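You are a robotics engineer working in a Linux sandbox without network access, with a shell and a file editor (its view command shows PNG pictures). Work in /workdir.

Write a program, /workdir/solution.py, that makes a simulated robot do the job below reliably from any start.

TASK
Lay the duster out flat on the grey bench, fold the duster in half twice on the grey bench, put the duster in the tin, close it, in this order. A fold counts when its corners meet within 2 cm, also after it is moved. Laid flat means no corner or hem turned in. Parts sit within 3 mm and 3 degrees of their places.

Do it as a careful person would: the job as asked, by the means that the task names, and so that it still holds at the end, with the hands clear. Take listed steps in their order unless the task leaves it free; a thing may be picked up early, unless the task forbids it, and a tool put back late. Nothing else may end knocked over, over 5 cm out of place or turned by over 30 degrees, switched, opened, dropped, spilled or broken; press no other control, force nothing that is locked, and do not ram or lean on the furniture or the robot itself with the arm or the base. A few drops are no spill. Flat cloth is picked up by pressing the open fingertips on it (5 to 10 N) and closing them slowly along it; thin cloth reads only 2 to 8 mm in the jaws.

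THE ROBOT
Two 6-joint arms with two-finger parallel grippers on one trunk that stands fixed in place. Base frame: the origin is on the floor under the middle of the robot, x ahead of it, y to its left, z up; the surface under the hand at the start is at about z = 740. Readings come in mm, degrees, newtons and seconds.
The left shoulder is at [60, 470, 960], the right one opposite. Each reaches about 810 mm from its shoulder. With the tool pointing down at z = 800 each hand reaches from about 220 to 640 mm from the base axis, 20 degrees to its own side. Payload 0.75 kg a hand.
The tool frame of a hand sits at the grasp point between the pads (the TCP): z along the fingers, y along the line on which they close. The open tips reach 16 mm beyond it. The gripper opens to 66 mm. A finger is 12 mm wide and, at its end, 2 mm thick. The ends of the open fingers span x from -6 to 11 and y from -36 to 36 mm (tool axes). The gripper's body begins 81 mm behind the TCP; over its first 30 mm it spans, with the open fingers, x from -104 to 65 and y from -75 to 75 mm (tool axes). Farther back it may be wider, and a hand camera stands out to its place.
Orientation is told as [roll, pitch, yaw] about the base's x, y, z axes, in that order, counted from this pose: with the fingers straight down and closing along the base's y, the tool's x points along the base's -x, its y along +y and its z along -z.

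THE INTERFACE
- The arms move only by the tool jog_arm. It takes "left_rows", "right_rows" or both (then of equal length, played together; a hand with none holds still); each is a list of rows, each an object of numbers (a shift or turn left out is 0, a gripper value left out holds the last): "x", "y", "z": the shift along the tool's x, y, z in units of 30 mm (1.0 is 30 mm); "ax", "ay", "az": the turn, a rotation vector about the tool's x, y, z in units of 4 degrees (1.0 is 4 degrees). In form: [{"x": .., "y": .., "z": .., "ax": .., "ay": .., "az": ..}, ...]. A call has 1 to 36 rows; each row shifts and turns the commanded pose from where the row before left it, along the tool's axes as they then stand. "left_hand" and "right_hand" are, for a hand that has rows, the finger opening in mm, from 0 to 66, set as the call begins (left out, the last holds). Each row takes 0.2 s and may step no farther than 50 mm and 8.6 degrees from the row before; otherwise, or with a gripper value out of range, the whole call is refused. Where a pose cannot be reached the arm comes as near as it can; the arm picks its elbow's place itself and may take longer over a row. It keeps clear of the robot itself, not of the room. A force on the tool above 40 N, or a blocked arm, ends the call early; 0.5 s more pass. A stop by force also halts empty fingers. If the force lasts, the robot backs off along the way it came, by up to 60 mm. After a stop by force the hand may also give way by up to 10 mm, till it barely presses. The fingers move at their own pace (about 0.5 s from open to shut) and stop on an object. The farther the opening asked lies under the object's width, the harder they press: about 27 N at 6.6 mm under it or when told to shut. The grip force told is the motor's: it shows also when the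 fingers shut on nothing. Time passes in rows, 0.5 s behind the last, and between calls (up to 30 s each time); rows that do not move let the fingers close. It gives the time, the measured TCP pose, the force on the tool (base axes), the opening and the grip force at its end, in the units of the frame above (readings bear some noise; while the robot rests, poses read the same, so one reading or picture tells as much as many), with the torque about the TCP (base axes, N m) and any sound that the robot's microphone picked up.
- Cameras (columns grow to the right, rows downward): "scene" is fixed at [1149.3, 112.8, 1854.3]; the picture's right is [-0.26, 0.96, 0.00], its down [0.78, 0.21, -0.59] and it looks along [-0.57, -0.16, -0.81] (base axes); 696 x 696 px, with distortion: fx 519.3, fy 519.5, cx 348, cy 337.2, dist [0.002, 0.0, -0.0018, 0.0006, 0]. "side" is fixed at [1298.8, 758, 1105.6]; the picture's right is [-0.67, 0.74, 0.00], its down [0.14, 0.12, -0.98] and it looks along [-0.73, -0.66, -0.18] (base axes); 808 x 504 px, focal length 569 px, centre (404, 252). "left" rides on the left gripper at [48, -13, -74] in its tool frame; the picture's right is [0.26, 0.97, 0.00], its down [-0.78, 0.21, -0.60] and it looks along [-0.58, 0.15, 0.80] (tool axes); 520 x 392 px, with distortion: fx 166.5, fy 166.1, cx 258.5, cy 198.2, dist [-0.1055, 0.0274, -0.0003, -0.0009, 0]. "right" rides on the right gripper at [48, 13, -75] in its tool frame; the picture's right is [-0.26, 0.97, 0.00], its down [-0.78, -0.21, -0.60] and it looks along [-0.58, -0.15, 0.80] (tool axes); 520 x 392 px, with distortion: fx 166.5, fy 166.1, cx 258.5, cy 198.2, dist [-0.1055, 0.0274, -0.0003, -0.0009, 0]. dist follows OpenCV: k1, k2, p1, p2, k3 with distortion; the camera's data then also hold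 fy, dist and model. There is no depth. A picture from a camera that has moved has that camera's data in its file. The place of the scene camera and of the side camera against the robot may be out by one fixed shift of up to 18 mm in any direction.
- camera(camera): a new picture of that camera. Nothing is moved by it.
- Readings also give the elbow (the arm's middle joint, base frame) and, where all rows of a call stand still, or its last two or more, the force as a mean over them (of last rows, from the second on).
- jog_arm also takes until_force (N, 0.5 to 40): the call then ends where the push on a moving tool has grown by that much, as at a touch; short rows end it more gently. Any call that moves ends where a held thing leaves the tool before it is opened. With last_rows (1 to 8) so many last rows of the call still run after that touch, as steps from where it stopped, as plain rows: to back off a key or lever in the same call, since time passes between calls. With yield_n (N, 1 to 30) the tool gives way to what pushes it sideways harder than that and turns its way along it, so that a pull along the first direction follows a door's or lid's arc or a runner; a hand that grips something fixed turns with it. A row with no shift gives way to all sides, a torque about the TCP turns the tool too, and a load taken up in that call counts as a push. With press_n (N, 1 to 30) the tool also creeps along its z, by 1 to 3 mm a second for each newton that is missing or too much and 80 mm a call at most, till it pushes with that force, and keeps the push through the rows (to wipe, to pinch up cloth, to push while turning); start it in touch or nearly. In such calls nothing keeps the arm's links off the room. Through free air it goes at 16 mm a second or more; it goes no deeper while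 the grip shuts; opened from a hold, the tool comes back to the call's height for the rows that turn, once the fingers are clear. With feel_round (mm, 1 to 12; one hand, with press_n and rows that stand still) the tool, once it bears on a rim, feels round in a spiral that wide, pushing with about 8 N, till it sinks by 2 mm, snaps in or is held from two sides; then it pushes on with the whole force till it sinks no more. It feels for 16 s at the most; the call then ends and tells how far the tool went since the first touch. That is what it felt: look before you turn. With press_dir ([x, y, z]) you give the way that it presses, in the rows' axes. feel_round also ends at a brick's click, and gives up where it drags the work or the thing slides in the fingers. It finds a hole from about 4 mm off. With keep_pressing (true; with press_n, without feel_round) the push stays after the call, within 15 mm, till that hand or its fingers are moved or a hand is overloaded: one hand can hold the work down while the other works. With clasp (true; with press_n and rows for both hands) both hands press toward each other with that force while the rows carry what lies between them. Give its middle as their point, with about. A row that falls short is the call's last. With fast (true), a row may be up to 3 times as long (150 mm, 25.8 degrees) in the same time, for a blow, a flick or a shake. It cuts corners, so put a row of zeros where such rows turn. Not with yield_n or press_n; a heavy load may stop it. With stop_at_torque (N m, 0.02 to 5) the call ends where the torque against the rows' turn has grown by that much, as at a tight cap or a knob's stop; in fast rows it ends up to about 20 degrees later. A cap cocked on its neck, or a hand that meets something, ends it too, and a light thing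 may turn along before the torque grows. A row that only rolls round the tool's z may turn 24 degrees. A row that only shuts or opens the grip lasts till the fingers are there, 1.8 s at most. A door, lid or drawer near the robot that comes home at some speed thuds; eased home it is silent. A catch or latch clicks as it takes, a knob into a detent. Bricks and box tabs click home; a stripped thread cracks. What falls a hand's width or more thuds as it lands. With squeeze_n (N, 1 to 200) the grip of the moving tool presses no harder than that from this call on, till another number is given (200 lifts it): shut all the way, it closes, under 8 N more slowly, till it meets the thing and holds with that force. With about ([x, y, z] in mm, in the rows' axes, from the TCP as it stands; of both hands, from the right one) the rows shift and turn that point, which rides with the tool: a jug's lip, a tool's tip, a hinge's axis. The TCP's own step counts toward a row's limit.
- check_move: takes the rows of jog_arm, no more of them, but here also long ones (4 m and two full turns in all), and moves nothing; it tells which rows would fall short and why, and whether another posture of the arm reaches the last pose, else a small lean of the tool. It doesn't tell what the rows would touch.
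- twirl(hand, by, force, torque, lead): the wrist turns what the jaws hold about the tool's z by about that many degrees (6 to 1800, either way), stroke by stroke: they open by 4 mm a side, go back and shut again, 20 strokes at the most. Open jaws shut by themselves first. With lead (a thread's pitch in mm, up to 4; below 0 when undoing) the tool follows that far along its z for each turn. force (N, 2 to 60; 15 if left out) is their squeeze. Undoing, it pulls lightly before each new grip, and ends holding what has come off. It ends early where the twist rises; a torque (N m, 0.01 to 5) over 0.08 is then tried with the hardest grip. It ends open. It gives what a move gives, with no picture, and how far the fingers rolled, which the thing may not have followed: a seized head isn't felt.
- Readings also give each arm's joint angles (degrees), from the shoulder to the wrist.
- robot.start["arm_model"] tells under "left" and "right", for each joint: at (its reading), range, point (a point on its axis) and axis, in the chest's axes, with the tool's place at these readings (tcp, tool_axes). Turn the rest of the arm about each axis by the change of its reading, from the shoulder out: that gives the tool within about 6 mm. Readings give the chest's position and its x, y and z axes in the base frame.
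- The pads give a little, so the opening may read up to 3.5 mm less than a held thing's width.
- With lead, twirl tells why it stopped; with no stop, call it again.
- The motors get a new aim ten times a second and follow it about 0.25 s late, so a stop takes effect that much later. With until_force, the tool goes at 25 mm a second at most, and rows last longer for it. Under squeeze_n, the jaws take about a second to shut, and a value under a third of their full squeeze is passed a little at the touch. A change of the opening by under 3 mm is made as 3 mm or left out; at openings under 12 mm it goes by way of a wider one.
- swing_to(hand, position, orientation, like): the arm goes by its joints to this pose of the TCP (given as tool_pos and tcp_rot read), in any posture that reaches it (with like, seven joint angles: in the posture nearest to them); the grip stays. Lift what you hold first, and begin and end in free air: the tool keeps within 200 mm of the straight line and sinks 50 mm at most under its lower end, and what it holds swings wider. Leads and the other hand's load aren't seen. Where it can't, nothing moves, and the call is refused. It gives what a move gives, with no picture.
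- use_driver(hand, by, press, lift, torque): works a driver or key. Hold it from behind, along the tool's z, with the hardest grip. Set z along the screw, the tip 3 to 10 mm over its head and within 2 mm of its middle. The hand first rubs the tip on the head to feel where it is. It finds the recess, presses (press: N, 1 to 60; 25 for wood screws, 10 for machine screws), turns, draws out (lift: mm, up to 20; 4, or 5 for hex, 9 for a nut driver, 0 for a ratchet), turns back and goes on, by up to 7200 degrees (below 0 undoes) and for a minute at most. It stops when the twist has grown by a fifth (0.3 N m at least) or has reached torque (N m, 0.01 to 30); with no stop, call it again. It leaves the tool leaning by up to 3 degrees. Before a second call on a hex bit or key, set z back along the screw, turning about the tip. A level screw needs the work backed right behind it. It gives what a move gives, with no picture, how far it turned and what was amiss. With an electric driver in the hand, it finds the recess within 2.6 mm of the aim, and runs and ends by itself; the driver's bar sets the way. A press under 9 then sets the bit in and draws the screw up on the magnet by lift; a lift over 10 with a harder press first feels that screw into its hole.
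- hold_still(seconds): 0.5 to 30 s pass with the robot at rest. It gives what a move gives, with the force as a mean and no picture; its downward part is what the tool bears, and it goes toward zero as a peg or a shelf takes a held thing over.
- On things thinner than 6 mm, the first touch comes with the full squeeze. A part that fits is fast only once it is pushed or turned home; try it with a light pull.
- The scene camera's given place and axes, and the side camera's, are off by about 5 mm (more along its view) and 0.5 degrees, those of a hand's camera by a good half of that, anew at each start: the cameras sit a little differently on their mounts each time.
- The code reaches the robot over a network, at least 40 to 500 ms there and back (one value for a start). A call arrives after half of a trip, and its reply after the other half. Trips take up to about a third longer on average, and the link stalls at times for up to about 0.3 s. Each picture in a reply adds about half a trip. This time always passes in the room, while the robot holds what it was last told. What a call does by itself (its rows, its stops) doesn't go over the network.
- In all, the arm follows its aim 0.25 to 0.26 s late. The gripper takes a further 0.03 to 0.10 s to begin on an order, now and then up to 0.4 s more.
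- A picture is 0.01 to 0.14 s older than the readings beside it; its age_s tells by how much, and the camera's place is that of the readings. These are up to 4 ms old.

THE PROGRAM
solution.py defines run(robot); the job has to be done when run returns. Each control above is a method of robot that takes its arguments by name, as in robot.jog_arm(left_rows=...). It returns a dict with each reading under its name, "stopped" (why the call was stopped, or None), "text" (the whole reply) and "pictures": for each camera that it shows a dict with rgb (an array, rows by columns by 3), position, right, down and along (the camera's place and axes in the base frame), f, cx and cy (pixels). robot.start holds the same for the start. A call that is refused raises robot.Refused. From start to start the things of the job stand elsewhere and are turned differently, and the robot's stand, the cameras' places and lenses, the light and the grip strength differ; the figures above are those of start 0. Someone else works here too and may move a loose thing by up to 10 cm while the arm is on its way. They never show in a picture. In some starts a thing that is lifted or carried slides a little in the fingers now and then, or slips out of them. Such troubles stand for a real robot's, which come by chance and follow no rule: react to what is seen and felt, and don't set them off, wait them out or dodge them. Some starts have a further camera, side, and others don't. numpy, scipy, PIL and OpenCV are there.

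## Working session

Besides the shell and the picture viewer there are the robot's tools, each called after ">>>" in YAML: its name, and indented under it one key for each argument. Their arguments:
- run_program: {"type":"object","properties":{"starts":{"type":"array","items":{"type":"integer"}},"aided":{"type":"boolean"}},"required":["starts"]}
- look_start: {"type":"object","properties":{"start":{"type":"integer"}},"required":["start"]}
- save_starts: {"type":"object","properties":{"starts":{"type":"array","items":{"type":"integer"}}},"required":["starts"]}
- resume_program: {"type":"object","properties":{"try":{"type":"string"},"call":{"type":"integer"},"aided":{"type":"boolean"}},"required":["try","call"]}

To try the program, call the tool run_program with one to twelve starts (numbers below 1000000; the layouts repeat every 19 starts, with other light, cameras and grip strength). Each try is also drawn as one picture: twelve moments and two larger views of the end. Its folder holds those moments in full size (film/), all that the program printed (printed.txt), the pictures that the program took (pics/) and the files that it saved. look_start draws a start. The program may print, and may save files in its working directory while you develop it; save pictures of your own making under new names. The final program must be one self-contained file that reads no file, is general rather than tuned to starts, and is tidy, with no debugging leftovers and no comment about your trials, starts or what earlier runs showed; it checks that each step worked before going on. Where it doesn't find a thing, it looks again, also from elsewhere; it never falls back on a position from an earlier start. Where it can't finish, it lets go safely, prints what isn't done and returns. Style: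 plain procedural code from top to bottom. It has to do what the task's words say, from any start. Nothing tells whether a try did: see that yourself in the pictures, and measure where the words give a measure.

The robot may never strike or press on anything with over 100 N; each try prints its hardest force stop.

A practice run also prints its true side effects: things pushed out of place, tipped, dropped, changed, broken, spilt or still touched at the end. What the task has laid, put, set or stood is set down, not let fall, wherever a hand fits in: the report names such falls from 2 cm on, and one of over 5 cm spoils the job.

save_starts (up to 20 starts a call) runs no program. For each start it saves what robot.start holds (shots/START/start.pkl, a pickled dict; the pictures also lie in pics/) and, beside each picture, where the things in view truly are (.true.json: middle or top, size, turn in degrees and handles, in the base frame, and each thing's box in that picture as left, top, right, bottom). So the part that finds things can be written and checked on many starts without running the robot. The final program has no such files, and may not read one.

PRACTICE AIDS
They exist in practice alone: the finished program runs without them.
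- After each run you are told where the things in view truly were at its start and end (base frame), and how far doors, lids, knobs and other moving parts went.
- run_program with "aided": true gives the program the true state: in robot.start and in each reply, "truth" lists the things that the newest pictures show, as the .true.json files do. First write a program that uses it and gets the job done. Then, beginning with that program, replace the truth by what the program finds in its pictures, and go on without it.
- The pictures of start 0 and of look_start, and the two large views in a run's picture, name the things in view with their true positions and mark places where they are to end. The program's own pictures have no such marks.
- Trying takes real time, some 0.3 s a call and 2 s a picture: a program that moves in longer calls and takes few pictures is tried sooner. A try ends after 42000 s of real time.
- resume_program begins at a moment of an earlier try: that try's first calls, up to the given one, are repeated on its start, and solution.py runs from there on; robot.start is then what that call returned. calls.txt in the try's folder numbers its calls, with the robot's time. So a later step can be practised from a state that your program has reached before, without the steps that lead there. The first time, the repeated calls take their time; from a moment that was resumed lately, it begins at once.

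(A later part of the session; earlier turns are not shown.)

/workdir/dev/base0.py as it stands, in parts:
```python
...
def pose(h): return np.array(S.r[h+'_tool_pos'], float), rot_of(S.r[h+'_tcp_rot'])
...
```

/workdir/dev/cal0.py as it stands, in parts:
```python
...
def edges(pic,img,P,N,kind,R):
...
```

```bash
mkdir -p /workdir/src; cd /workdir; cat > src/a_geometry.py <<'EOF'
"""Lays the duster flat, folds it twice, puts it in the tin and closes the tin.

Lengths are in mm and angles in degrees, in the robot's base frame. A pose is a pair
(place of the fingertips' middle, tool axes as columns).
"""
import math
from types import SimpleNamespace

import cv2
import numpy as np
from scipy.ndimage import gaussian_filter1d
from scipy.spatial.transform import Rotation

HANDS = ("left", "right")
SIDE = {"left": 1.0, "right": -1.0}
JOINTS = [0, 1, 3, 4, 5, 6]
UP = np.array([0.0, 0.0, 1.0])
DOWN_POSE = np.diag([-1.0, 1.0, -1.0])
TIP = 16.0                      # the fingertips lie this far beyond the TCP
OPEN = 66.0

BENCH_Z = 740.0
BENCH_HALF = (340.0, 590.0)
LID_HALF, LID_TOP, LID_PLATE = 87.0, 10.0, 4.0
TIN_HALF, TIN_INSIDE, TIN_HEIGHT, TIN_FLOOR = 85.0, 81.0, 45.0, 4.0

S = SimpleNamespace()           # all that the program knows about the robot and the room


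class Trouble(Exception):
    """The job cannot be carried on."""


# ---------------------------------------------------------------- geometry

def unit(v):
    v = np.asarray(v, float)
    return v / (np.linalg.norm(v, axis=-1, keepdims=True) + 1e-12)


def norm(v):
    return float(np.linalg.norm(v))


def wrap(angle, period=360.0):
    return (angle + period / 2) % period - period / 2


def heading(v):
    return math.degrees(math.atan2(v[1], v[0]))


def toward(angle):
    return np.array([math.cos(math.radians(angle)), math.sin(math.radians(angle))])


def across(v):
    """The vector turned a quarter turn to the left, seen from above."""
    return np.array([-v[1], v[0]])


def above(xy, height):
    return np.array([xy[0], xy[1], BENCH_Z + height])


def turn(vector):
    return cv2.Rodrigues(np.radians(np.asarray(vector, float)))[0]


def turn_between(a, b):
    """The rotation vector that takes axes a to axes b."""
    return Rotation.from_matrix(b @ a.T).as_rotvec(degrees=True)


def grip_axes(yaw, lean=0.0, roll=0.0):
    """Tool axes with the camera looking toward yaw and the tips leaning that way by lean."""
    return turn([0, 0, yaw]) @ turn([0, -lean, 0]) @ turn([roll, 0, 0]) @ DOWN_POSE


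# ---------------------------------------------------------------- the arms' kinematics

def load_arm(hand, start):
    model, chest = start["arm_model"][hand], np.array(start["chest position"], float)
    u, _, vt = np.linalg.svd(np.array(model["tool_axes"], float).T)
    arm = SimpleNamespace(
        at=np.array(model["at"], float)[JOINTS], limits=np.array(model["range"], float)[JOINTS],
        points=np.array(model["point"], float)[JOINTS] + chest,
        axes=unit(np.array(model["axis"], float)[JOINTS]),
        tcp=np.array(model["tcp"], float) + chest, tool=u @ vt,
        offset=np.zeros(6), mount_error=np.zeros(6))
    picture = start["pictures"][hand]
    arm.mount = (arm.tool.T @ (picture["position"] - arm.tcp), arm.tool.T @ camera_axes(picture).T)
    return arm


def forward(arm, q):
    """TCP, tool axes and their change with each joint (mm and degrees a degree)."""
    rot, shift, axes, points = np.eye(3), np.zeros(3), [], []
    for axis, point, angle in zip(arm.axes, arm.points, q - arm.at):
        axes.append(rot @ axis)
        points.append(rot @ point + shift)
        step = turn(axis * angle)
        shift, rot = shift + rot @ (point - step @ point), rot @ step
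    tcp = rot @ arm.tcp + shift
    rates = np.vstack([np.radians(np.cross(axes, tcp - np.array(points))).T, np.array(axes).T])
    return tcp, rot @ arm.tool, rates


def inverse(arm, tcp, axes):
    """Joint angles, elbow up, for a TCP pose; None where the arm does not reach it."""
    shoulder, elbow, wrist = arm.points[1], arm.points[2], arm.points[4]
    upper, fore = norm(elbow - shoulder), norm(wrist - elbow)

    def outline(reach):
        span = norm(reach)
        rise = math.asin(reach[2] / span) + math.acos((upper**2 + span**2 - fore**2) / (2 * upper * span))
        bend = math.acos((upper**2 + fore**2 - span**2) / (2 * upper * fore))
        return np.array([heading(reach) * arm.axes[0][2], -math.degrees(rise), -math.degrees(bend)])

    reach = tcp - axes @ arm.tool.T @ (arm.tcp - wrist) - shoulder
    if not 100 < norm(reach) < upper + fore - 1:
        return None
    q = arm.at.copy()
    q[:3] += outline(reach) - outline(wrist - shoulder)
    q[3:] = 0.0, 90.0, 0.0
    _, now, rates = forward(arm, q)
    along, sideways, pointing = rates[3:, 3], rates[3:, 4], axes[:, 2]
    q[4] = math.degrees(math.acos(np.clip(pointing @ along * np.sign(along @ reach), -1, 1)))
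    flat = unit(pointing - along * (pointing @ along))
    q[3] = math.degrees(math.atan2(np.cross(now[:, 2], flat) @ along, now[:, 2] @ flat))
    _, now, rates = forward(arm, q)
    q[5] = turn_between(now, axes) @ rates[3:, 5]
    for _ in range(2):
        place, now, rates = forward(arm, q)
        q += np.linalg.lstsq(rates, np.r_[tcp - place, turn_between(now, axes)], rcond=1e-4)[0]
    return q


def joints_for(hand, pose, margin=3.0):
    """The joint readings at which the fingertips truly are at the pose, or None."""
    arm = S.arm[hand]
    q = inverse(arm, pose[0] - TIP * pose[1][:, 2], pose[1])
    if q is None:
        return None
    q = q - arm.offset
    inside = (q > arm.limits[:, 0] + margin) & (q < arm.limits[:, 1] - margin)
    return q if inside.all() and q[4] > 12 and abs(q[3]) < 100 else None


def pose_at(hand, q):
    """Where the fingertips truly are at these joint readings."""
    tcp, axes, _ = forward(S.arm[hand], q + S.arm[hand].offset)
    return tcp + TIP * axes[:, 2], axes


# ---------------------------------------------------------------- cameras

def camera_axes(picture):
    u, _, vt = np.linalg.svd(np.array([picture["right"], picture["down"], picture["along"]], float))
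    return u @ vt


def make_view(name, picture):
    """A picture with its colours scaled so that the bench is white, and its camera."""
    rgb = picture["rgb"].astype(np.float32)
    soft = cv2.GaussianBlur(rgb, (0, 0), 2).reshape(-1, 3)[::5]
    low, high = soft.min(1), soft.max(1)
    grey = (low > 80) & (high < 1.35 * low) & (soft[:, 1] > 0.94 * soft[:, 0])
    white = np.median(soft[grey], 0) if grey.sum() > 200 else np.full(3, 180.0)
    view = SimpleNamespace(
        name=name, image=rgb / white.astype(np.float32), q=None,
        told=(np.array(picture["position"], float), camera_axes(picture).T),
        focal=np.array([picture["f"], picture.get("fy", picture["f"])], float),
        middle=np.array([picture["cx"], picture["cy"]], float),
        dist=np.array(picture.get("dist", np.zeros(5)), float))
    if name in HANDS:
        place, axes = S.arm[name].mount
        tool = view.told[1] @ axes.T
        view.q = inverse(S.arm[name], view.told[0] - tool @ place, tool)
    place_camera(view)
    return view


def place_camera(view, play=0.0):
    """Sets the view's true place and axes from the calibration."""
    if view.name in HANDS:
        arm = S.arm[view.name]
        tcp, tool, rates = forward(arm, view.q + arm.offset + play)
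        view.place = tcp + tool @ (arm.mount[0] + arm.mount_error[:3])
        view.axes = tool @ turn(arm.mount_error[3:]) @ arm.mount[1]
        view.tcp, view.tool = tcp, tool
        view.rates = np.vstack([rates[:3] + np.radians(np.cross(rates[3:].T, view.place - tcp)).T, rates[3:]])
    else:
        view.place = view.told[0] + S.scene_error[:3]
        view.axes = turn(S.scene_error[3:]) @ view.told[1]


def project(view, points):
    local = (np.asarray(points, float) - view.place) @ view.axes
    depth = np.maximum(local[..., 2], 1e-3)
    x, y = np.clip(local[..., 0] / depth, -4, 4), np.clip(local[..., 1] / depth, -4, 4)
    k1, k2, p1, p2, k3 = view.dist
    r2 = x * x + y * y
    gain = 1 + r2 * (k1 + r2 * (k2 + r2 * k3))
    bent = [x * gain + 2 * p1 * x * y + p2 * (r2 + 2 * x * x), y * gain + 2 * p2 * x * y + p1 * (r2 + 2 * y * y)]
    return np.stack(bent, -1) * view.focal + view.middle


def sample(image, pixels):
    pixels = pixels.astype(np.float32)
    return cv2.remap(image, pixels[..., 0], pixels[..., 1], cv2.INTER_LINEAR)


def plan_view(view, low, high, height, step):
    """The picture as seen from above on a level plane: rows run along x, columns along y."""
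    x, y = np.meshgrid(np.arange(low[0], high[0], step), np.arange(low[1], high[1], step), indexing="ij")
    return sample(view.image, project(view, np.stack([x, y, np.full(x.shape, BENCH_Z + height)], -1)))


def is_grey(c, least=0.55):
    return (c.min(-1) > least) & (c.max(-1) < 1.25 * c.min(-1))


def is_blue(c):
    return (c[..., 2] > 1.5 * c[..., 0]) & (c[..., 1] > 1.12 * c[..., 0]) & (c[..., 2] > 0.3)


def is_dark(c):
    return c.max(-1) < 0.36


def is_purple(c):
    return (c[..., 0] > 1.08 * c[..., 1] + 0.01) & (c[..., 2] > 1.3 * c[..., 1] + 0.03)

EOF
cat > src/b_things.py <<'EOF'

# ---------------------------------------------------------------- finding the bench, the lid and the tin

def square_corners(thing, half):
    a, b = half * toward(thing[2]), half * toward(thing[2] + 90)
    return thing[:2] + np.array([a + b, b - a, -a - b, a - b])


def bench_limits(margin=0.0):
    reach = np.array(BENCH_HALF) - margin
    return S.things["bench"][:2] - reach, S.things["bench"][:2] + reach


def find_bench(view):
    step, low = 4.0, np.array([0.0, -900.0])
    plan = plan_view(view, low, (1100.0, 900.0), 0.0, step)
    evidence = is_grey(plan, 0.7).astype(np.float32) - is_blue(plan) - 0.3 * is_dark(plan)
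    shape = np.pad(np.ones([int(2 * half / step) for half in BENCH_HALF], np.float32), 5, constant_values=-1)
    match = cv2.matchTemplate(evidence.astype(np.float32), shape, cv2.TM_CCORR)
    best = np.array(np.unravel_index(match.argmax(), match.shape))
    return np.r_[low + step * (best + (np.array(shape.shape) - 1) / 2), 0.0]


def draw(polygons, radius, step):
    """A mask of polygons given in mm round the mask's middle."""
    mask = np.zeros((2 * radius + 1,) * 2, np.uint8)
    for polygon in polygons:
        cv2.fillPoly(mask, [np.round((polygon[:, ::-1] / step + radius) * 16).astype(np.int32)], 1, shift=4)
    return mask


def best_match(evidence, low, step, polygons_at):
    """Score and (x, y, yaw) of the shape that best covers the evidence, against a band round it."""
    radius, best = int(190 / step), (-np.inf, None)
    evidence = np.pad(evidence.astype(np.float32), radius)
    for yaw in np.arange(-45.0, 45.0, 3.0):
        mask = draw(polygons_at(yaw), radius, step)
        band = cv2.dilate(mask, np.ones((7, 7), np.uint8)) - mask
        shape = (mask / mask.sum() - band / band.sum()).astype(np.float32)
        match = cv2.matchTemplate(evidence, shape, cv2.TM_CCORR)
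        if match.max() > best[0]:
            best = match.max(), np.r_[low + step * np.array(np.unravel_index(match.argmax(), match.shape)), yaw]
    return best


def find_lid(view, height=LID_TOP):
    low, high = bench_limits(5.0)
    evidence = is_blue(plan_view(view, low, high, height, 3.0))
    score, lid = best_match(evidence, low, 3.0, lambda yaw: [square_corners(np.array([0, 0, yaw]), LID_HALF)])
    return lid if score > 0.5 else None


def find_tin(view):
    """Looks for the tin's four walls, which are darker than its floor and the bench."""
    low, high = bench_limits(5.0)
    plan = plan_view(view, low, high, TIN_HEIGHT, 3.0)
    shade = np.clip(1 - plan.mean(-1) / cv2.dilate(cv2.blur(plan.mean(-1), (3, 3)), np.ones((25, 25))).clip(0.5), 0, 0.5)
    other = cv2.dilate((is_blue(plan) | is_purple(plan) | (plan.max(-1) < 0.27)).astype(np.uint8), np.ones((3, 3)))
    evidence, score, tin = np.where(other, 0.05, shade), 0.0, (low + high) / 2
    for _ in range(2):
        lean = (view.place[:2] - tin[:2]) * TIN_HEIGHT / (view.place[2] - BENCH_Z)

        def walls(yaw):
            rim = square_corners(np.array([0, 0, yaw]), TIN_INSIDE + 2)
            return [np.array([rim[i - 1], rim[i], rim[i] + lean, rim[i - 1] + lean]) for i in range(4)]

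        score, tin = best_match(evidence, low, 3.0, walls)
    return tin if score > 0.07 else None


def outline_points(name, thing, view, lift=0.0):
    """Points on the thing's straight edges as the view sees them, and their outward directions."""
    halves = {"bench": BENCH_HALF, "lid": (LID_HALF,) * 2, "tin": (TIN_INSIDE,) * 2}[name]
    points, normals = [], []
    for k in range(4):
        out, length = toward(thing[2] + 90 * k), halves[(k + 1) % 2] - 13
        middle = thing[:2] + halves[k % 2] * out
        facing = (view.place[:2] - middle) @ out
        if name == "tin" and -facing < 0.15 * (view.place[2] - BENCH_Z):
            continue
        height = {"bench": 0.0, "lid": LID_TOP - LID_PLATE * (facing > 0), "tin": TIN_HEIGHT}[name] + lift
        for along in np.linspace(-length, length, 40 if name == "bench" else 20):
            points.append(above(middle + along * across(out), height))
            normals.append(np.r_[out, 0.0])
    points, normals = np.reshape(points, (-1, 3)), np.reshape(normals, (-1, 3))
    return points, np.cross(UP, normals), normals


def finger_points(view):
    """Points on the outline of the open fingertips, with the edges' and the outward directions."""
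    points, tangents, normals = [], [], []
    for side in (1.0, -1.0):
        for start, end, out in FINGER_EDGES:
            start, end, out = (np.array(v) * [1, side, 1] for v in (start, end, out))
            for share in np.linspace(0, 1, 6):
                points.append(start + share * (end - start))
                tangents.append(unit(end - start))
                normals.append(out)
    return view.tcp + np.array(points) @ view.tool.T, np.array(tangents) @ view.tool.T, np.array(normals) @ view.tool.T


def edge_misses(view, name, points, tangents, normals, reach):
    """Seeks each edge point within reach pixels. Gives the points found, by how many pixels
    the model lies outside them, and how that changes as a point moves."""
    if not len(points):
        return points, np.zeros(0), points
    at = project(view, points)
    along = unit(project(view, points + tangents) - at)
    out = along[:, ::-1] * [1, -1]
    out *= np.sign(((project(view, points + normals) - at) * out).sum(1))[:, None]
    gap = 5 if view.name == "scene" or name == "finger" else 7
    steps = np.arange(-2 * reach - gap, 2 * reach + gap + 1) / 2
    line = at[:, None] + steps[None, :, None] * out[:, None]
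    profile = sum(sample(view.image, line + side * along[:, None]) for side in (-1.0, 0.0, 1.0)) / 3
    slope = 2 * gaussian_filter1d(profile[..., 0], 1.5, axis=1, order=1)[:, gap:-gap]
    inner, outer = profile[:, :-2 * gap], profile[:, 2 * gap:]
    if name == "bench":
        slope, fits = -slope, is_grey(inner) & is_blue(outer)
        if view.name == "scene":
            fits |= is_grey(inner) & (outer.min(-1) < 0.45) & (normals[:, :1] > -0.5)
    elif name == "lid":
        fits = is_blue(inner) & is_grey(outer, 0.45)
    elif name == "tin":
        fits = is_grey(outer) & (inner.min(-1) > 0.24) & (inner.max(-1) < 1.35 * inner.min(-1))
    else:
        fits = is_dark(inner) & (outer.min(-1) > 0.55)
    rows = np.arange(len(points))
    best = np.clip((slope * fits).argmax(1), 1, slope.shape[1] - 2)
    before, peak, after = slope[rows, best - 1], slope[rows, best], slope[rows, best + 1]
    found = fits[rows, best] & (peak > 0.03) & (peak >= before) & (peak >= after)
    found &= unit(points - view.place) @ view.axes[:, 2] > 0.45
    misses = -(steps[gap:-gap][best] + 0.25 * (before - after) / np.minimum(before - 2 * peak + after, -1e-6))
    rates = np.stack([((project(view, points + 0.1 * e) - at) * out).sum(1) * 10 for e in np.eye(3)], 1)
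    return points[found], misses[found], rates[found]


def thing_rates(thing, points, rates):
    """How edge misses change with the thing's x, y and yaw."""
    return np.c_[rates[:, :2], np.radians(np.cross(points - above(thing, 0), rates)[:, 2])]


def fit_thing(name, thing, views, lift=0.0):
    """Refines a thing's (x, y, yaw) on its edges. Gives it with the number of edge points that agree."""
    thing = np.array(thing, float)
    for reach in (12, 8, 5, 3, 2):
        normal, pull, agree = np.diag([0.01, 0.01, 0.05]), np.zeros(3), 0
        for view in views:
            points, misses, rates = edge_misses(view, name, *outline_points(name, thing, view, lift), reach)
            rows, weights = thing_rates(thing, points, rates), 1 / (1 + (misses / max(0.6, reach / 3)) ** 2)
            normal += rows.T @ (rows * weights[:, None])
            pull -= rows.T @ (weights * misses)
            agree += int((abs(misses) < 1.2).sum())
        thing += np.linalg.solve(normal, pull)
    return thing, agree


def adjust(views):
    """Fits the arms' joint offsets, all cameras' places and the three things to the edges in the views.
    Gives for each camera the share of its edge points that agree."""
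    spreads = {"scene": [14, 14, 14, 0.5, 0.5, 0.5], "blur": [0.3] * 3}
    spreads.update({name: [60, 60, 10] for name in S.things})
    spreads.update({hand: [1, 1, 1.2, 2.5, 2.5, 3, 2.5, 2.5, 3, 0.3, 0.3, 0.3] for hand in HANDS})
    spreads.update({i: [0.07, 0.1, 0.1, 0.25, 0.2, 0.15] for i in range(len(views))})
    ends = np.cumsum([len(s) for s in spreads.values()])
    part = {key: slice(end - len(spreads[key]), end) for key, end in zip(spreads, ends)}
    firmness = 1 / np.concatenate(list(spreads.values())) ** 2
    first, x = {name: thing.copy() for name, thing in S.things.items()}, np.zeros(ends[-1])
    for reach in (30, 30, 24, 18, 12, 8, 6, 4, 3, 3, 2, 2, 0):
        S.scene_error = x[part["scene"]].copy()
        for hand in HANDS:
            S.arm[hand].offset, S.arm[hand].mount_error = np.split(x[part[hand]].copy(), 2)
        S.things = {name: first[name] + x[part[name]] for name in first}
        normal, pull, agree = np.diag(firmness), -firmness * x, {}
        for i, view in enumerate(views):
            place_camera(view, x[part[i]])
            on_hand = view.name in HANDS
            blur = part["blur"].start + (HANDS + ("scene",)).index(view.name)
            for name in list(S.things) + ["finger"] * on_hand:
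                model = finger_points(view) if name == "finger" else outline_points(name, S.things[name], view)
                span = max(3, reach if on_hand else reach // 4)
                points, misses, rates = edge_misses(view, name, *model, min(span, 10) if name == "finger" else span)
                if len(points) < 5:
                    continue
                rows = np.zeros((len(points), len(x)))
                camera = -np.c_[rates, np.radians(np.cross(points - view.place, rates))]
                rows[:, blur] = -1.0 if name == "bench" else 1.0
                misses = misses + rows[:, blur] * x[blur]
                if on_hand:
                    rows[:, part[view.name]][:, 6:] = np.c_[camera[:, :3] @ view.tool, camera[:, 3:] @ view.tool]
                else:
                    rows[:, part["scene"]] = camera
                if name != "finger":
                    rows[:, part[name]] = thing_rates(S.things[name], points, rates)
                    agree.setdefault(view.name, []).extend(abs(misses) < 1.0)
                    if on_hand:
                        rows[:, part[view.name]][:, :6] = rows[:, part[i]] = camera @ view.rates
                weights = 1 / (1 + (misses / max(0.5, span / 3)) ** 2)
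                normal += rows.T @ (rows * weights[:, None])
                pull -= rows.T @ (weights * misses)
        x += np.linalg.solve(normal, pull)
    return {name: (float(np.mean(good)), len(good)) for name, good in agree.items()}

EOF
sed -i 's/^S = SimpleNamespace() /FINGER_EDGES = (((4.0, 33.0, 16.0), (-2.0, 33.0, 16.0), (0, -1, 0)),\n                ((-4.6, 33.0, 13.0), (-7.5, 33.0, -9.0), (-1, -0.5, 0)),\n                ((6.5, 37.0, 13.0), (10.0, 44.0, -6.0), (1, 0, 0.3)))\n\n&/' src/a_geometry.py
cat > dev/lib.py <<'EOF'
import glob, pickle, json, sys, time
from PIL import Image
for f in sorted(glob.glob('/workdir/src/*.py')): exec(compile(open(f).read(), f, 'exec'))
np.set_printoptions(precision=1, suppress=True, linewidth=200)
def load_start(st):
    s = pickle.load(open(f'/workdir/shots/{st}/start.pkl', 'rb'))
    S.arm = {h: load_arm(h, s) for h in HANDS}; S.scene_error = np.zeros(6)
    T = {t['name']: t for t in json.load(open(f'/workdir/shots/{st}/pics/000_scene.true.json'))['things']}
    return s, {'bench': np.r_[T['grey bench']['top'][:2], 0.], 'lid': np.r_[T['blue lid']['centre'][:2], T['blue lid']['yaw']], 'tin': np.r_[T['tin']['centre'][:2], T['tin']['yaw']]}
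def diff(a, b): return None if a is None else np.r_[a[:2]-b[:2], wrap(a[2]-b[2], 90)]
def u8(im): return (np.clip(im*190, 0, 255)).astype(np.uint8)
def sheet(L, cols, name='m'):
    h = max(i.shape[0] for i in L); w = max(i.shape[1] for i in L); out = np.zeros((h*math.ceil(len(L)/cols), w*cols, 3), np.uint8)
    for k, i in enumerate(L): out[k//cols*h:k//cols*h+i.shape[0], k%cols*w:k%cols*w+i.shape[1]] = i
    Image.fromarray(out).save(f'/workdir/pics/{name}.png')
EOF
cat > dev/t1.py <<'EOF'
exec(open('dev/lib.py').read())
ims=[]
for st in range(19):
    s,T=load_start(st); t0=time.time()
    v=make_view('scene',s['pictures']['scene'])
    S.things={'bench':find_bench(v)}; lid=find_lid(v); tin=find_tin(v)
    l2,nl=fit_thing('lid',lid,[v]); t2,nt=fit_thing('tin',tin,[v])
    vv=[make_view(h,s['pictures'][h]) for h in HANDS]
    print(st,diff(S.things['bench'],T['bench']),'lid',diff(lid,T['lid']),diff(l2,T['lid']),nl,'tin',diff(tin,T['tin']),diff(t2,T['tin']),nt,'ik',max(abs(w.q-S.arm[w.name].at).max() for w in vv).round(2),round(time.time()-t0,1))
EOF
python3 dev/t1.py | tr -s ' '
```

```text
0 [ 8. -4. 0.] lid [11. -2. -1.] [12.3 -0. 0.3] 68 tin [16. 8. 3.] [11.2 5.8 0.7] 39 ik 0.0 0.4
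1 [ 34. -16. 0.] lid [ 7. -22. 0.] [ 7.3 -20.9 0.3] 73 tin [ 13. -14. 1.] [ 9.1 -11.1 -0.1] 40 ik 0.0 0.3
2 [30. -2. 0.] lid [20. -5. 1.] [20.4 -6.1 -0.9] 61 tin [21. 3. 1.] [15.3 2.1 0. ] 40 ik 0.0 0.3
3 [-28. 0. 0.] lid [-10. 9. -1.] [-9.8 7.7 -0.2] 76 tin [-14. 14. 2.] [-16.2 13.8 -0.2] 20 ik 0.0 0.3
4 [16. 4. 0.] lid [19. 0. -2.] [19.2 0.6 -0.6] 66 tin [16. 7. -1.] [10.7 8.3 -0.9] 40 ik 0.0 0.3
5 [ 6. -4. 0.] lid [ 16. -10. 0.] [16.1 -9.4 -0.3] 60 tin [16. -3. -2.] [14.5 -9.8 0.1] 40 ik 0.0 0.3
6 [ 8. 20. 0.] lid [11. 23. 2.] [13.2 20.2 0.4] 46 tin [12. 50. 2.] [14.1 48.1 0.1] 40 ik 0.0 0.3
7 [ 26. -14. 0.] lid [ 0. -20. 0.] [ 1.4 -18.3 0.3] 79 tin [ 5. -12. -1.] [ 1.3 -9.3 0. ] 38 ik 0.0 0.4
8 [ 8. -6. 0.] lid [10. -5. 0.] [12.2 -4.4 0.3] 80 tin [ 8. 22. 0.] [ 5.2 21.2 0. ] 19 ik 0.0 0.4
9 [ -4. -12. 0.] lid [ 1. -16. 0.] [ 2.8 -15.3 -0.5] 77 tin [ 0. -10. 0.] [-1.6 -4.9 -0. ] 39 ik 0.0 0.4Traceback (most recent call last):
  File "/workdir/dev/t1.py", line 7, in <module>
    l2,nl=fit_thing('lid',lid,[v]); t2,nt=fit_thing('tin',tin,[v])
          ~~~~~~~~~^^^^^^^^^^^^^^^
  File "/workdir/src/b_things.py", line 148, in fit_thing
    points, misses, rates = edge_misses(view, name, *outline_points(name, thing, view, lift), reach)
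                                                     ~~~~~~~~~~~~~~^^^^^^^^^^^^^^^^^^^^^^^^^
  File "/workdir/src/b_things.py", line 76, in outline_points
    out, length = toward(thing[2] + 90 * k), halves[(k + 1) % 2] - 13
                         ~~~~~^^^
IndexError: too many indices for array: array is 0-dimensional, but 1 were indexed
```

```bash
cd /workdir; cat > dev/t1.py <<'EOF'
exec(open('dev/lib.py').read())
np.set_printoptions(precision=2)
ims=[];A={'lid':[],'cloth':[]}
for st in range(19):
    s,T=load_start(st)
    for cam in ('scene','left'):
        v=make_view(cam,s['pictures'][cam])
        p=plan_view(v,T['lid'][:2]-45,T['lid'][:2]+45,10,2).reshape(-1,3); p=p[(p[:,2]>0.45)&(p[:,2]>1.15*p[:,0])]
        if len(p)>300: A['lid'].append((st,cam[0],*np.percentile(p[:,2]/p[:,0],[5,50]),*np.percentile(p[:,1]/p[:,0],[5,50])))
        m=(v.image[...,0]>1.02*v.image[...,1])&(v.image[...,2]>1.2*v.image[...,1])&(v.image[...,2]>0.2); m=cv2.erode(m.astype(np.uint8),np.ones((5,5)))>0; p=v.image[m]
        if len(p)>100: A['cloth'].append((st,cam[0],*np.percentile(p[:,2]/p[:,1],[2,50]),*np.percentile(p[:,0]/p[:,1],[2,50])))
    if st in (6,8,10,17):
        v=make_view('scene',s['pictures']['scene']); S.things={'bench':find_bench(v)}; tin=find_tin(v); lo,hi=tin[:2]-150,tin[:2]+150
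        im=u8(plan_view(v,lo,hi,45,1)); cv2.polylines(im,[(square_corners(tin,83)-lo)[:,::-1].astype(np.int32)],True,(255,0,0)); ims.append(im)
for k,L in A.items():
    a=np.array([x[2:] for x in L]); print(k,'min',a.min(0),'med',np.median(a,0),'max',a.max(0),[L[i][:2] for i in a.argmin(0)])
sheet(ims,4)
EOF
python3 dev/t1.py | tr -s ' '
```

```text
lid min [1.51 1.7 1.15 1.21] med [1.8 2.02 1.26 1.35] max [2.15 2.39 1.4 1.5 ] [(2, 'l'), (1, 'l'), (7, 'l'), (7, 'l')]
cloth min [1.34 1.6 1.12 1.26] med [1.42 1.75 1.17 1.31] max [1.55 1.88 1.25 1.36] [(9, 's'), (11, 's'), (9, 's'), (4, 's')]
```

View /workdir/pics/m.png

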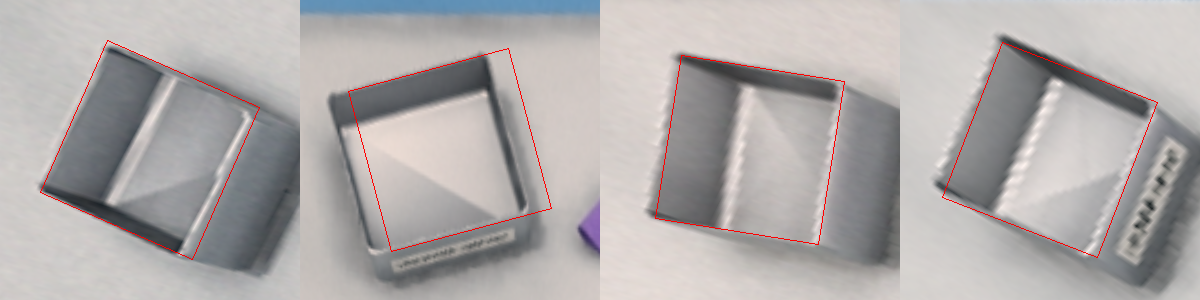

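```bash
cd /workdir; python3 - <<'EOF'
s=open('src/b_things.py').read()
a=s.index('def draw('); b=s.index('def outline_points')
s=s[:a]+'''def match_polygons(evidence, polygons, step):
    """For each place, the mean evidence inside the polygons (mm round it) less that in a band round them."""
    radius = int(190 / step)
    mask = np.zeros((2 * radius + 1,) * 2, np.uint8)
    for polygon in polygons:
        cv2.fillPoly(mask, [np.round((polygon[:, ::-1] / step + radius) * 16).astype(np.int32)], 1, shift=4)
    band = cv2.dilate(mask, np.ones((7, 7), np.uint8)) - mask
    shape = (mask / mask.sum() - band / band.sum()).astype(np.float32)
    return cv2.matchTemplate(np.pad(evidence.astype(np.float32), radius), shape, cv2.TM_CCORR)


def best_square(match_at, low, step):
    """Score and (x, y, yaw) of the best match over all turns of a square."""
    best = -np.inf, None
    for yaw in np.arange(-45.0, 45.0, 3.0):
        match = match_at(yaw)
        if match.max() > best[0]:
            best = match.max(), np.r_[low + step * np.array(np.unravel_index(match.argmax(), match.shape)), yaw]
    return best


def find_lid(view, height=LID_TOP):
    low, high = bench_limits(5.0)
    blue = is_blue(plan_view(view, low, high, height, 3.0))
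    score, lid = best_square(
        lambda yaw: match_polygons(blue, [square_corners(np.array([0, 0, yaw]), LID_HALF)], 3.0), low, 3.0)
    return lid if score > 0.5 else None


def find_tin(view):
    """Looks for the tin's sharp rim and its four walls, which are darker than the bench."""
    low, high = bench_limits(5.0)
    plan = plan_view(view, low, high, TIN_HEIGHT, 3.0)
    light = plan.mean(-1)
    other = cv2.dilate((is_blue(plan) | is_purple(plan) | (plan.max(-1) < 0.27)).astype(np.uint8), np.ones((3, 3)))
    shade = np.clip(1 - light / cv2.dilate(cv2.blur(light, (3, 3)), np.ones((25, 25))).clip(0.5), 0, 0.5)
    sharp = np.clip(cv2.morphologyEx(light, cv2.MORPH_GRADIENT, np.ones((3, 3))), 0, 0.25)
    shade, sharp = np.where(other, 0.05, shade), np.where(other, 0.03, sharp)
    score, tin = 0.0, (low + high) / 2
    for _ in range(2):
        lean = (view.place[:2] - tin[:2]) * TIN_HEIGHT / (view.place[2] - BENCH_Z)

        def match_at(yaw):
            rim = square_corners(np.array([0, 0, yaw]), TIN_INSIDE + 2)
            edges = [rim[[i - 1, i]] for i in range(4)]
            walls = [np.vstack([edge, edge[::-1] + lean]) for edge in edges]
            return match_polygons(shade, walls, 3.0) + 2 * match_polygons(sharp, edges, 3.0)

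        score, tin = best_square(match_at, low, 3.0)
    S.dbg = score
    return tin if score > 0.15 else None


'''+s[b:]
open('src/b_things.py','w').write(s)
EOF
cat > dev/t1.py <<'EOF'
exec(open('dev/lib.py').read())
ims=[]
for st in range(19):
    s,T=load_start(st); t0=time.time()
    v=make_view('scene',s['pictures']['scene'])
    S.things={'bench':find_bench(v)}; lid=find_lid(v); tin=find_tin(v)
    t2,nt=fit_thing('tin',tin,[v])
    print(st,diff(S.things['bench'],T['bench']),'lid',diff(lid,T['lid']),'tin',diff(tin,T['tin']),diff(t2,T['tin']),nt,round(S.dbg,2),round(time.time()-t0,1))
    if lid is None: sheet([u8(plan_view(v,(0,-900),(1100,900),0,3))],1)
EOF
python3 dev/t1.py | tr -s ' '
```

```text
0 [ 8. -4. 0.] lid [11. -2. -1.] tin [13. 8. 0.] [11.2 5.8 0.7] 39 0.46 0.6
1 [ 34. -16. 0.] lid [ 7. -22. 0.] tin [ 10. -11. 1.] [ 9.1 -11.1 -0.1] 40 0.46 0.5
2 [30. -2. 0.] lid [20. -5. 1.] tin [18. 3. 1.] [15.3 2.1 0. ] 40 0.42 0.5
3 [-28. 0. 0.] lid [-10. 9. -1.] tin [-14. 11. -1.] [-15.9 10.9 -0.2] 20 0.35 0.4
4 [16. 4. 0.] lid [19. 0. -2.] tin [13. 7. -1.] [10.7 8.3 -0.9] 40 0.49 0.4
5 [ 6. -4. 0.] lid [ 16. -10. 0.] tin [16. -6. 1.] [14.5 -9.8 0.1] 40 0.39 0.5
6 [ 8. 20. 0.] lid [11. 23. 2.] tin [12. 47. -1.] [14.1 48.1 0.1] 40 0.41 0.5
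7 [ 26. -14. 0.] lid [ 0. -20. 0.] tin [ 5. -9. -1.] [ 1.3 -9.3 0. ] 38 0.42 0.5
8 [ 8. -6. 0.] lid [10. -5. 0.] tin [11. 1. 0.] [10.6 0.9 0.2] 20 0.36 0.5
9 [ -4. -12. 0.] lid [ 1. -16. 0.] tin [ 0. -7. 0.] [-1.6 -4.9 -0. ] 39 0.5 0.5
10 [ -8. -252. 0.] lid None tin [ 2. -24. 2.] [ -1. -25.1 0.7] 40 0.38 0.5
11 [16. 0. 0.] lid [20. -4. 1.] tin [22. 5. -2.] [20.4 2. -0.1] 40 0.38 0.5
12 [ 14. -14. 0.] lid [ 12. -19. -1.] tin [ 5. -4. 1.] [ 4.4 -3.4 -0.3] 40 0.49 0.5
13 [14. -6. 0.] lid [ 6. -2. -2.] tin [13. 2. 0.] [13. 2. 0.] 0 0.36 0.5
14 [ 0. -8. 0.] lid [ 7. -5. 0.] tin [2. 3. 0.] [-3.4 3.4 -0.4] 37 0.45 0.5
15 [14. -2. 0.] lid [ 6. -6. 3.] tin [11. 3. 0.] [9.7 2.9 0.7] 20 0.35 0.5
16 [26. 16. 0.] lid [21. 15. 0.] tin [29. 32. 2.] [28.7 32.1 -0.1] 40 0.46 0.5
17 [-30. 12. 0.] lid [-12. 6. -1.] tin [-20. 0. -3.] [-22.3 -0.8 -0.4] 40 0.36 0.5
18 [10. 6. 0.] lid [-2. -7. 1.] tin [-4. -8. 0.] [-7. -6.7 0. ] 20 0.42 0.5
```

```bash
cd /workdir; python3 - <<'EOF'
s=open('src/b_things.py').read()
a=s.index('def find_bench('); b=s.index('def match_polygons')
s=s[:a]+'''def find_bench(view):
    """The bench's (x, y, yaw): the place where grey lies inside its outline and none outside."""
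    step, low = 4.0, np.array([0.0, -900.0])
    plan = plan_view(view, low, (1100.0, 900.0), 0.0, step)
    other = is_blue(plan) | (is_dark(plan) & (plan.max(-1) > 0))
    evidence = is_grey(plan, 0.7).astype(np.float32) - other
    inside = np.full([int(2 * half / step) - 10 for half in BENCH_HALF], 0.03, np.float32)
    shape = np.pad(np.pad(inside, 5, constant_values=1), 5, constant_values=-1)
    match = cv2.matchTemplate(evidence.astype(np.float32), shape, cv2.TM_CCORR)
    best = np.array(np.unravel_index(match.argmax(), match.shape))
    return np.r_[low + step * (best + (np.array(shape.shape) - 1) / 2), 0.0]


'''+s[b:]
open('src/b_things.py','w').write(s)
EOF
python3 dev/t1.py | tr -s ' ' | cut -d']' -f1 | tr '\n' ' '; cat > dev/t3.py <<'EOF'
exec(open('dev/lib.py').read())
from scipy.optimize import least_squares
np.set_printoptions(precision=2)
V=[]
for st in range(19):
    s,T=load_start(st)
    for h in HANDS:
        v=make_view(h,s['pictures'][h]); V.append(v)
def model(g):
    return (((4.0,33.,16.+g[0]),(-1.5,33.,16.+g[0]),(0,-1,0)),((g[1],33.,13.),(g[2],33.,-9.),(-1,-.5,0)),((g[3],37.,13.),(g[4],44.,-6.),(1,0,.3)))
g=np.array([0,-4.6,-7.5,6.5,10.]); M=np.zeros((len(V),4)); base=[v.place.copy() for v in V]
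for reach in (10,8,6,4,3,3,2,2):
    n=5+4*len(V); H=np.diag(np.r_[1e3,[.01]*4,[1/6,1/6,1/9,10]*len(V)]); x=np.r_[g,M.ravel()]; rhs=-H@x; rhs[:5]=0; R=[];cnt=[]
    for i,v in enumerate(V):
        v.place=base[i]+v.tool@M[i,:3]; FINGER_EDGES=model(g); P,Tn,N=finger_points(v); dP=[]
        for e in np.eye(5): FINGER_EDGES=model(g+e); dP.append(finger_points(v)[0]-P)
        p,m,r=edge_misses(v,'finger',P,Tn,N,reach); idx=[np.argmin(np.linalg.norm(P-a,axis=1)) for a in p]
        rows=np.zeros((len(p),n)); rows[:,:5]=np.stack([(d[idx]*r).sum(1) for d in dP],1); rows[:,5+4*i:8+4*i]=-r@v.tool; rows[:,8+4*i]=1; m=m+M[i,3]
        w=1/(1+(m/max(.5,reach/3))**2); H+=rows.T@(rows*w[:,None]); rhs-=rows.T@(w*m); R+=list(zip(idx,m)); cnt.append(len(p))
    x+=np.linalg.solve(H,rhs); g=x[:5]; M=x[5:].reshape(-1,4)
print(g,cnt); print('mean',M[::2].mean(0),M[1::2].mean(0),'sd',M.std(0)); R=np.array(R)
print(np.array([np.median(R[R[:,0]==k,1]) for k in range(36)]).reshape(6,6)); print(np.median(abs(R[:,1])))
for st in (0,3,8,14): print(st,M[2*st],M[2*st+1])
EOF
python3 dev/t3.py
```

```text
0 [8. 0. 0. 1 [ 10. -16. 0. 2 [22. -2. 0. 3 [-28. 0. 0. 4 [16. 4. 0. 5 [ 6. -4. 0. 6 [ 8. 20. 0. 7 [ 6. -14. 0. 8 [ 8. -6. 0. 9 [-4. -8. 0. 10 [-8. -8. 0. 11 [16. 0. 0. 12 [ 10. -14. 0. 13 [14. -6. 0. 14 [ 8. -8. 0. 15 [14. 2. 0. 16 [26. 16. 0. 17 [-26. 12. 0. 18 [ 6. 10. 0. [-0.01 -1.7  -5.85  8.94 13.08] [14, 27, 36, 33, 17, 24, 20, 30, 28, 32, 32, 32, 30, 35, 34, 32, 36, 32, 16, 35, 25, 30, 35, 31, 22, 28, 36, 36, 30, 34, 36, 34, 34, 36, 26, 23, 29, 35]
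mean [-0.12  1.02  0.38 -0.01] [0.12 0.53 0.44 0.02] sd [2.5  2.14 2.55 0.07]
[[-0.28 -0.27 -0.35 -0.38 -0.34  0.  ]
 [-0.15  0.05  0.1   0.29  0.57  0.7 ]
 [-0.01 -0.08 -0.03 -0.01 -0.06 -0.09]
 [-0.    0.   -0.05 -0.03  0.07  0.42]
 [-0.05 -0.02  0.03  0.07  0.11  0.21]
 [ 0.   -0.01  0.08  0.03  0.09  0.1 ]]
0.2147224068857576
0 [ 3.16 -1.79 -3.4   0.19] [-3.62 -0.86 -0.73  0.01]
3 [ 2.98 -0.51 -0.31 -0.02] [-1.57  3.62 -0.23  0.05]
8 [-2.89  1.16  6.79 -0.16] [4.49 2.02 1.33 0.07]
14 [-3.03  0.74  2.61 -0.05] [ 0.6  -1.44 -0.49 -0.06]
```

```bash
cd /workdir; python3 - <<'EOF'
s=open('src/a_geometry.py').read()
a=s.index('FINGER_EDGES'); b=s.index('S = Simple')
s=s[:a]+'''FINGER_EDGES = (((6.5, 33.0, 16.0), (0.5, 33.0, 16.0), (0, -1, 0)),        # tool axes: from, to, outward
                ((-1.7, 33.0, 13.0), (-5.9, 33.0, -9.0), (-1, -0.5, 0)),
                ((8.9, 37.0, 13.0), (13.1, 44.0, -6.0), (1, 0, 0.3)))

'''+s[b:]
s=s.replace("TIP = 16.0                      # the fingertips lie this far beyond the TCP","TIP = np.array([3.0, 0.0, 16.0])            # the middle between the fingertips, in tool axes")
s=s.replace("pose[0] - TIP * pose[1][:, 2]","pose[0] - pose[1] @ TIP").replace("tcp + TIP * axes[:, 2], axes","tcp + axes @ TIP, axes")
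open('src/a_geometry.py','w').write(s)
EOF
cat > dev/t4.py <<'EOF'
exec(open('dev/lib.py').read())
if len(sys.argv)>1: exec(sys.argv[1])
for st in (0,3,8,14):
  for sub in (range(12),(0,2,5,7,9)):
    s,T=load_start(st); t0=time.time()
    log=pickle.load(open(f'runs/004_start{st}/log.pkl','rb'))
    v=make_view('scene',s['pictures']['scene']); S.things={'bench':find_bench(v)}; S.things.update(lid=find_lid(v),tin=find_tin(v))
    V=[v]
    for h in HANDS:
        P=[r['pictures'][h] for t,r in log if h in r.get('pictures',{})]
        V+=[make_view(h,p) for p in [s['pictures'][h]]+[P[k] for k in sub]]
    ag=adjust(V)
    print(st,*[diff(S.things[k],T[k]) for k in T],S.scene_error,{k[0]:(round(a,2),n) for k,(a,n) in ag.items()},round(time.time()-t0,1))
    print('    ',*[x for h in HANDS for x in (S.arm[h].offset,S.arm[h].mount_error[:3])])
    touch={0:('left',[598.2,376.0,756.5],[-0.8,-0.2,0.3],66),3:('left',[372.0,134.4,757.3],[0.6,-0.7,-98.0],0)}
    for h,p,r,w in [touch[st]]+[('right',[492.0,15.2,763.6],[0.3,-27.3,40.0],0)]*(st==3) if st in touch else []:
        q=inverse(S.arm[h],np.array(p),Rotation.from_euler('xyz',r,degrees=True).as_matrix()@DOWN_POSE); P,A=pose_at(h,q)
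        print('     touch',h,round(P[2]-740-w/2*abs(A[2,1])-4.5*abs(A[2,0]),1),'roll',np.degrees(A[2,1]).round(1))
EOF
python3 dev/t4.py | sed 's/\. / /g' | tr -s ' '
```

```text
0 [-8.7 -3.3 -0.4] [-3 -7.4 -0.4] [-9.4 1.2 -0.1] [-28.4 -16 -5.7 0.1 -0.3 -0.6] {'s': (0.8, 257), 'l': (0.98, 1117), 'r': (0.99, 1042)} 4.3
 [ 1.5 -0.1 0.7 -0.6 -1.9 0.6] [ 4.2 -2.1 -8.6] [ 1.6 0.1 0.8 -3.4 0.1 0.6] [-3.3 -1.1 -1.3]
 touch left -2.2 roll -0.5
0 [-8.4 -2.6 -0.3] [-4.1 -7.2 -0.5] [-10.5 2.6 0.2] [-29.7 -18.8 -4.4 0.3 -0.3 -0.6] {'s': (0.97, 261), 'l': (0.98, 526), 'r': (0.98, 458)} 2.3
 [ 1.5 -0.3 0.8 -0.7 -1.7 0.6] [ 4.2 -1.8 -8.4] [ 1.7 -0.1 1.2 -3.5 -0.2 0.5] [-3.5 -1.1 -1.4]
 touch left -0.8 roll -0.4
3 [-14.4 -2.8 -1 ] [-5.8 -7.6 -1.4] [-15 1.7 -1.2] [-35.9 -26.9 3 0.2 -1.1 -1 ] {'s': (0.97, 244), 'l': (0.97, 1271), 'r': (0.99, 1053)} 4.0
 [ 1.6 -0.2 0.9 -0.4 -1.4 -4.8] [ 3.1 -0.2 -1.5] [-0.7 0.2 0.2 2.4 3.6 -1.9] [-1.3 3.3 -1.2]
 touch left -0.4 roll 1.4
 touch right -2.8 roll 0.9
3 [-14.5 -1.9 -0.9] [-7.1 -7.1 -1.3] [-15.8 2.1 -1 ] [-35.1 -24.9 2.4 0.2 -1.1 -0.9] {'s': (0.98, 246), 'l': (0.99, 621), 'r': (0.99, 456)} 2.1
 [ 1.6 -0.4 1.2 -0.5 -1.3 -4.6] [ 3.2 -0.2 -1.5] [-0.7 0.1 0.3 2.3 3.5 -1.9] [-1.4 3.1 -1.2]
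 touch left -0.2 roll 1.3
 touch right -2.4 roll 0.8
8 [-13 0.2 -0 ] [-8.1 -4.6 0.3] [-7.1 2.4 0.3] [-35.5 -0.2 -7.3 0.1 -0.3 -0.1] {'s': (0.87, 249), 'l': (0.99, 1231), 'r': (0.96, 1116)} 4.6
 [0.5 0.3 0 0.9 0.8 1.2] [-2.9 1.7 5.7] [-0.1 0.4 0.1 1.4 1.1 -1.8] [4.5 1.8 0.6]
8 [-14.1 -0.1 -0.2] [-9.5 -4.6 0.1] [-9.9 1.1 0.2] [-36.5 -1.1 -6.7 0.1 -0.3 -0.2] {'s': (0.94, 250), 'l': (1.0, 583), 'r': (0.96, 500)} 2.1
 [0.6 0.2 0.2 0.9 0.8 1.1] [-2.9 1.7 5.6] [-0.1 -0.3 1.2 1.3 0.5 -1.5] [4.4 1.8 0 ]
14 [-3.7 -1.5 0.1] [-0.8 -6.8 0.2] [-2.1 2.7 0.1] [-26.7 -5 -6.6 0.5 -0.6 0.1] {'s': (0.91, 257), 'l': (0.98, 1203), 'r': (0.97, 1094)} 4.0
 [ 0.9 0.4 -0.3 0.1 -1 2.2] [-3 0.9 1.6] [ 1.2 -0.5 1.5 -2.1 -2.5 -0.7] [ 0.3 -1 -1.6]
14 [-5.4 -0.7 0 ] [-2.3 -6.7 0.2] [-4.1 3.7 0.2] [-28.4 -6.2 -7.6 0.6 -0.5 0 ] {'s': (0.97, 258), 'l': (0.98, 566), 'r': (0.95, 495)} 2.1
 [ 0.9 0.3 -0.1 0 -0.9 2.2] [-3.1 0.7 1.6] [ 1.2 -0.9 1.9 -2.2 -2.7 -0.5] [ 0.2 -1.3 -1.6]
```

```bash
cd /workdir; cat > dev/t5.py <<'EOF'
exec(open('dev/lib.py').read())
D={}
for st in (0,3,8,14):
    s,T=load_start(st)
    log=pickle.load(open(f'runs/004_start{st}/log.pkl','rb'))
    v=make_view('scene',s['pictures']['scene']); S.things={'bench':find_bench(v)}; S.things.update(lid=find_lid(v),tin=find_tin(v))
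    V=[v]
    for h in HANDS:
        P=[r['pictures'][h] for t,r in log if h in r.get('pictures',{})]
        V+=[make_view(h,p) for p in [s['pictures'][h]]+[P[k] for k in (0,2,3,5,7,9)]]
    D[st]=(V,S.arm,dict(S.things),T)
for cfg in sys.argv[1:]:
    exec(cfg); E=[];O=[];A=[];tc=[]
    for st,(V,S.arm,th,T) in D.items():
        S.things=dict(th); ag=adjust(V); E.append(np.concatenate([diff(S.things[k],T[k]) for k in T])); O.append(np.r_[S.arm['left'].offset[:3],S.arm['right'].offset[:3]]); A.append([a for a,n in ag.values()])
        for h,p,r,w in {0:[('left',[598.2,376.0,756.5],[-0.8,-0.2,0.3],66)],3:[('left',[372.0,134.4,757.3],[0.6,-0.7,-98.0],0),('right',[492.0,15.2,763.6],[0.3,-27.3,40.0],0)]}.get(st,[]):
            q=inverse(S.arm[h],np.array(p),Rotation.from_euler('xyz',r,degrees=True).as_matrix()@DOWN_POSE); P,B=pose_at(h,q); tc.append(P[2]-740-w/2*abs(B[2,1])-4.5*abs(B[2,0]))
    print(cfg,'mean',np.mean(E,0),'sd',np.std(E,0),'off',np.mean(O,0),(100*np.mean(A,0)),'touch',np.array(tc))
EOF
python3 dev/t5.py "LID_TOP=10" "LID_TOP=7" "LID_TOP=4" "LID_TOP=10;LID_HALF=85" "LID_TOP=7;LID_HALF=86" "LID_TOP=7;LID_HALF=86;TIN_INSIDE=80" "LID_TOP=7;LID_HALF=86;TIN_INSIDE=82" | sed 's/\. / /g' | tr -s ' '
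```

```text
LID_TOP=10 mean [-11.7 -0.9 -0.3 -6.7 -5.9 -0.4 -10.8 2.6 -0.1] sd [4.2 1 0.4 2.9 0.8 0.6 4.5 1.4 0.5] off [ 1.2 -0.3 0.9 0.6 -0.4 1.3] [94.7 98.3 96.9] touch [-1.1 0.4 -2.1]
LID_TOP=7 mean [-9.4 -4.5 -0.5 -4.5 -7.2 -0.5 -9.3 -0 -0.2] sd [4.2 0.9 0.4 2.8 0.9 0.6 4.5 1.3 0.5] off [ 1.2 0.1 0.6 0.3 -0.3 1.2] [89.1 98.7 97.8] touch [-2.6 -1.6 -1.7]
LID_TOP=4 mean [-5.5 -8 -0.7 -1.5 -8.5 -0.6 -7.1 -2.8 -0.3] sd [3.6 1.2 0.4 2.4 1 0.6 4.2 1.2 0.5] off [ 1.1 0.6 0.1 -0.1 -0.2 1 ] [87.4 98.7 96 ] touch [-4.4 -3.6 -2.2]
LID_TOP=10;LID_HALF=85 mean [-13.3 -1.3 -0.3 -9 -6.3 -0.3 -11.4 3.2 -0 ] sd [4.4 0.8 0.4 3.1 0.8 0.5 4.3 1.3 0.5] off [ 1.3 -0.4 1.4 0.8 -0.5 1.3] [95.4 98.6 95.7] touch [-0.8 -0 -1.2]
LID_TOP=7;LID_HALF=86 mean [-10.2 -4.7 -0.5 -5.7 -7.5 -0.5 -9.7 0.3 -0.1] sd [4.3 1.1 0.4 2.8 0.9 0.5 4.5 1.3 0.5] off [ 1.3 0.1 0.8 0.3 -0.4 1.2] [93.7 98.4 97.8] touch [-2.5 -1.7 -1.3]
LID_TOP=7;LID_HALF=86;TIN_INSIDE=80 mean [-10.6 -4.2 -0.5 -5.8 -7.5 -0.5 -10.7 0.3 -0.2] sd [4.5 1.2 0.3 3 0.8 0.5 4.7 1.5 0.5] off [ 1.3 0.1 0.8 0.5 -0.4 1.4] [91.8 98.5 97.9] touch [-2.4 -1.6 -2.8]
LID_TOP=7;LID_HALF=86;TIN_INSIDE=82 mean [-9.7 -5.1 -0.4 -5.5 -7.3 -0.4 -8.8 0.3 -0.1] sd [4 1.2 0.4 2.6 1.3 0.5 4.3 1.2 0.5] off [ 1.2 0.1 0.8 0.2 -0.4 1 ] [94.2 98.3 96.4] touch [-2.5 -1.8 0.2]
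```

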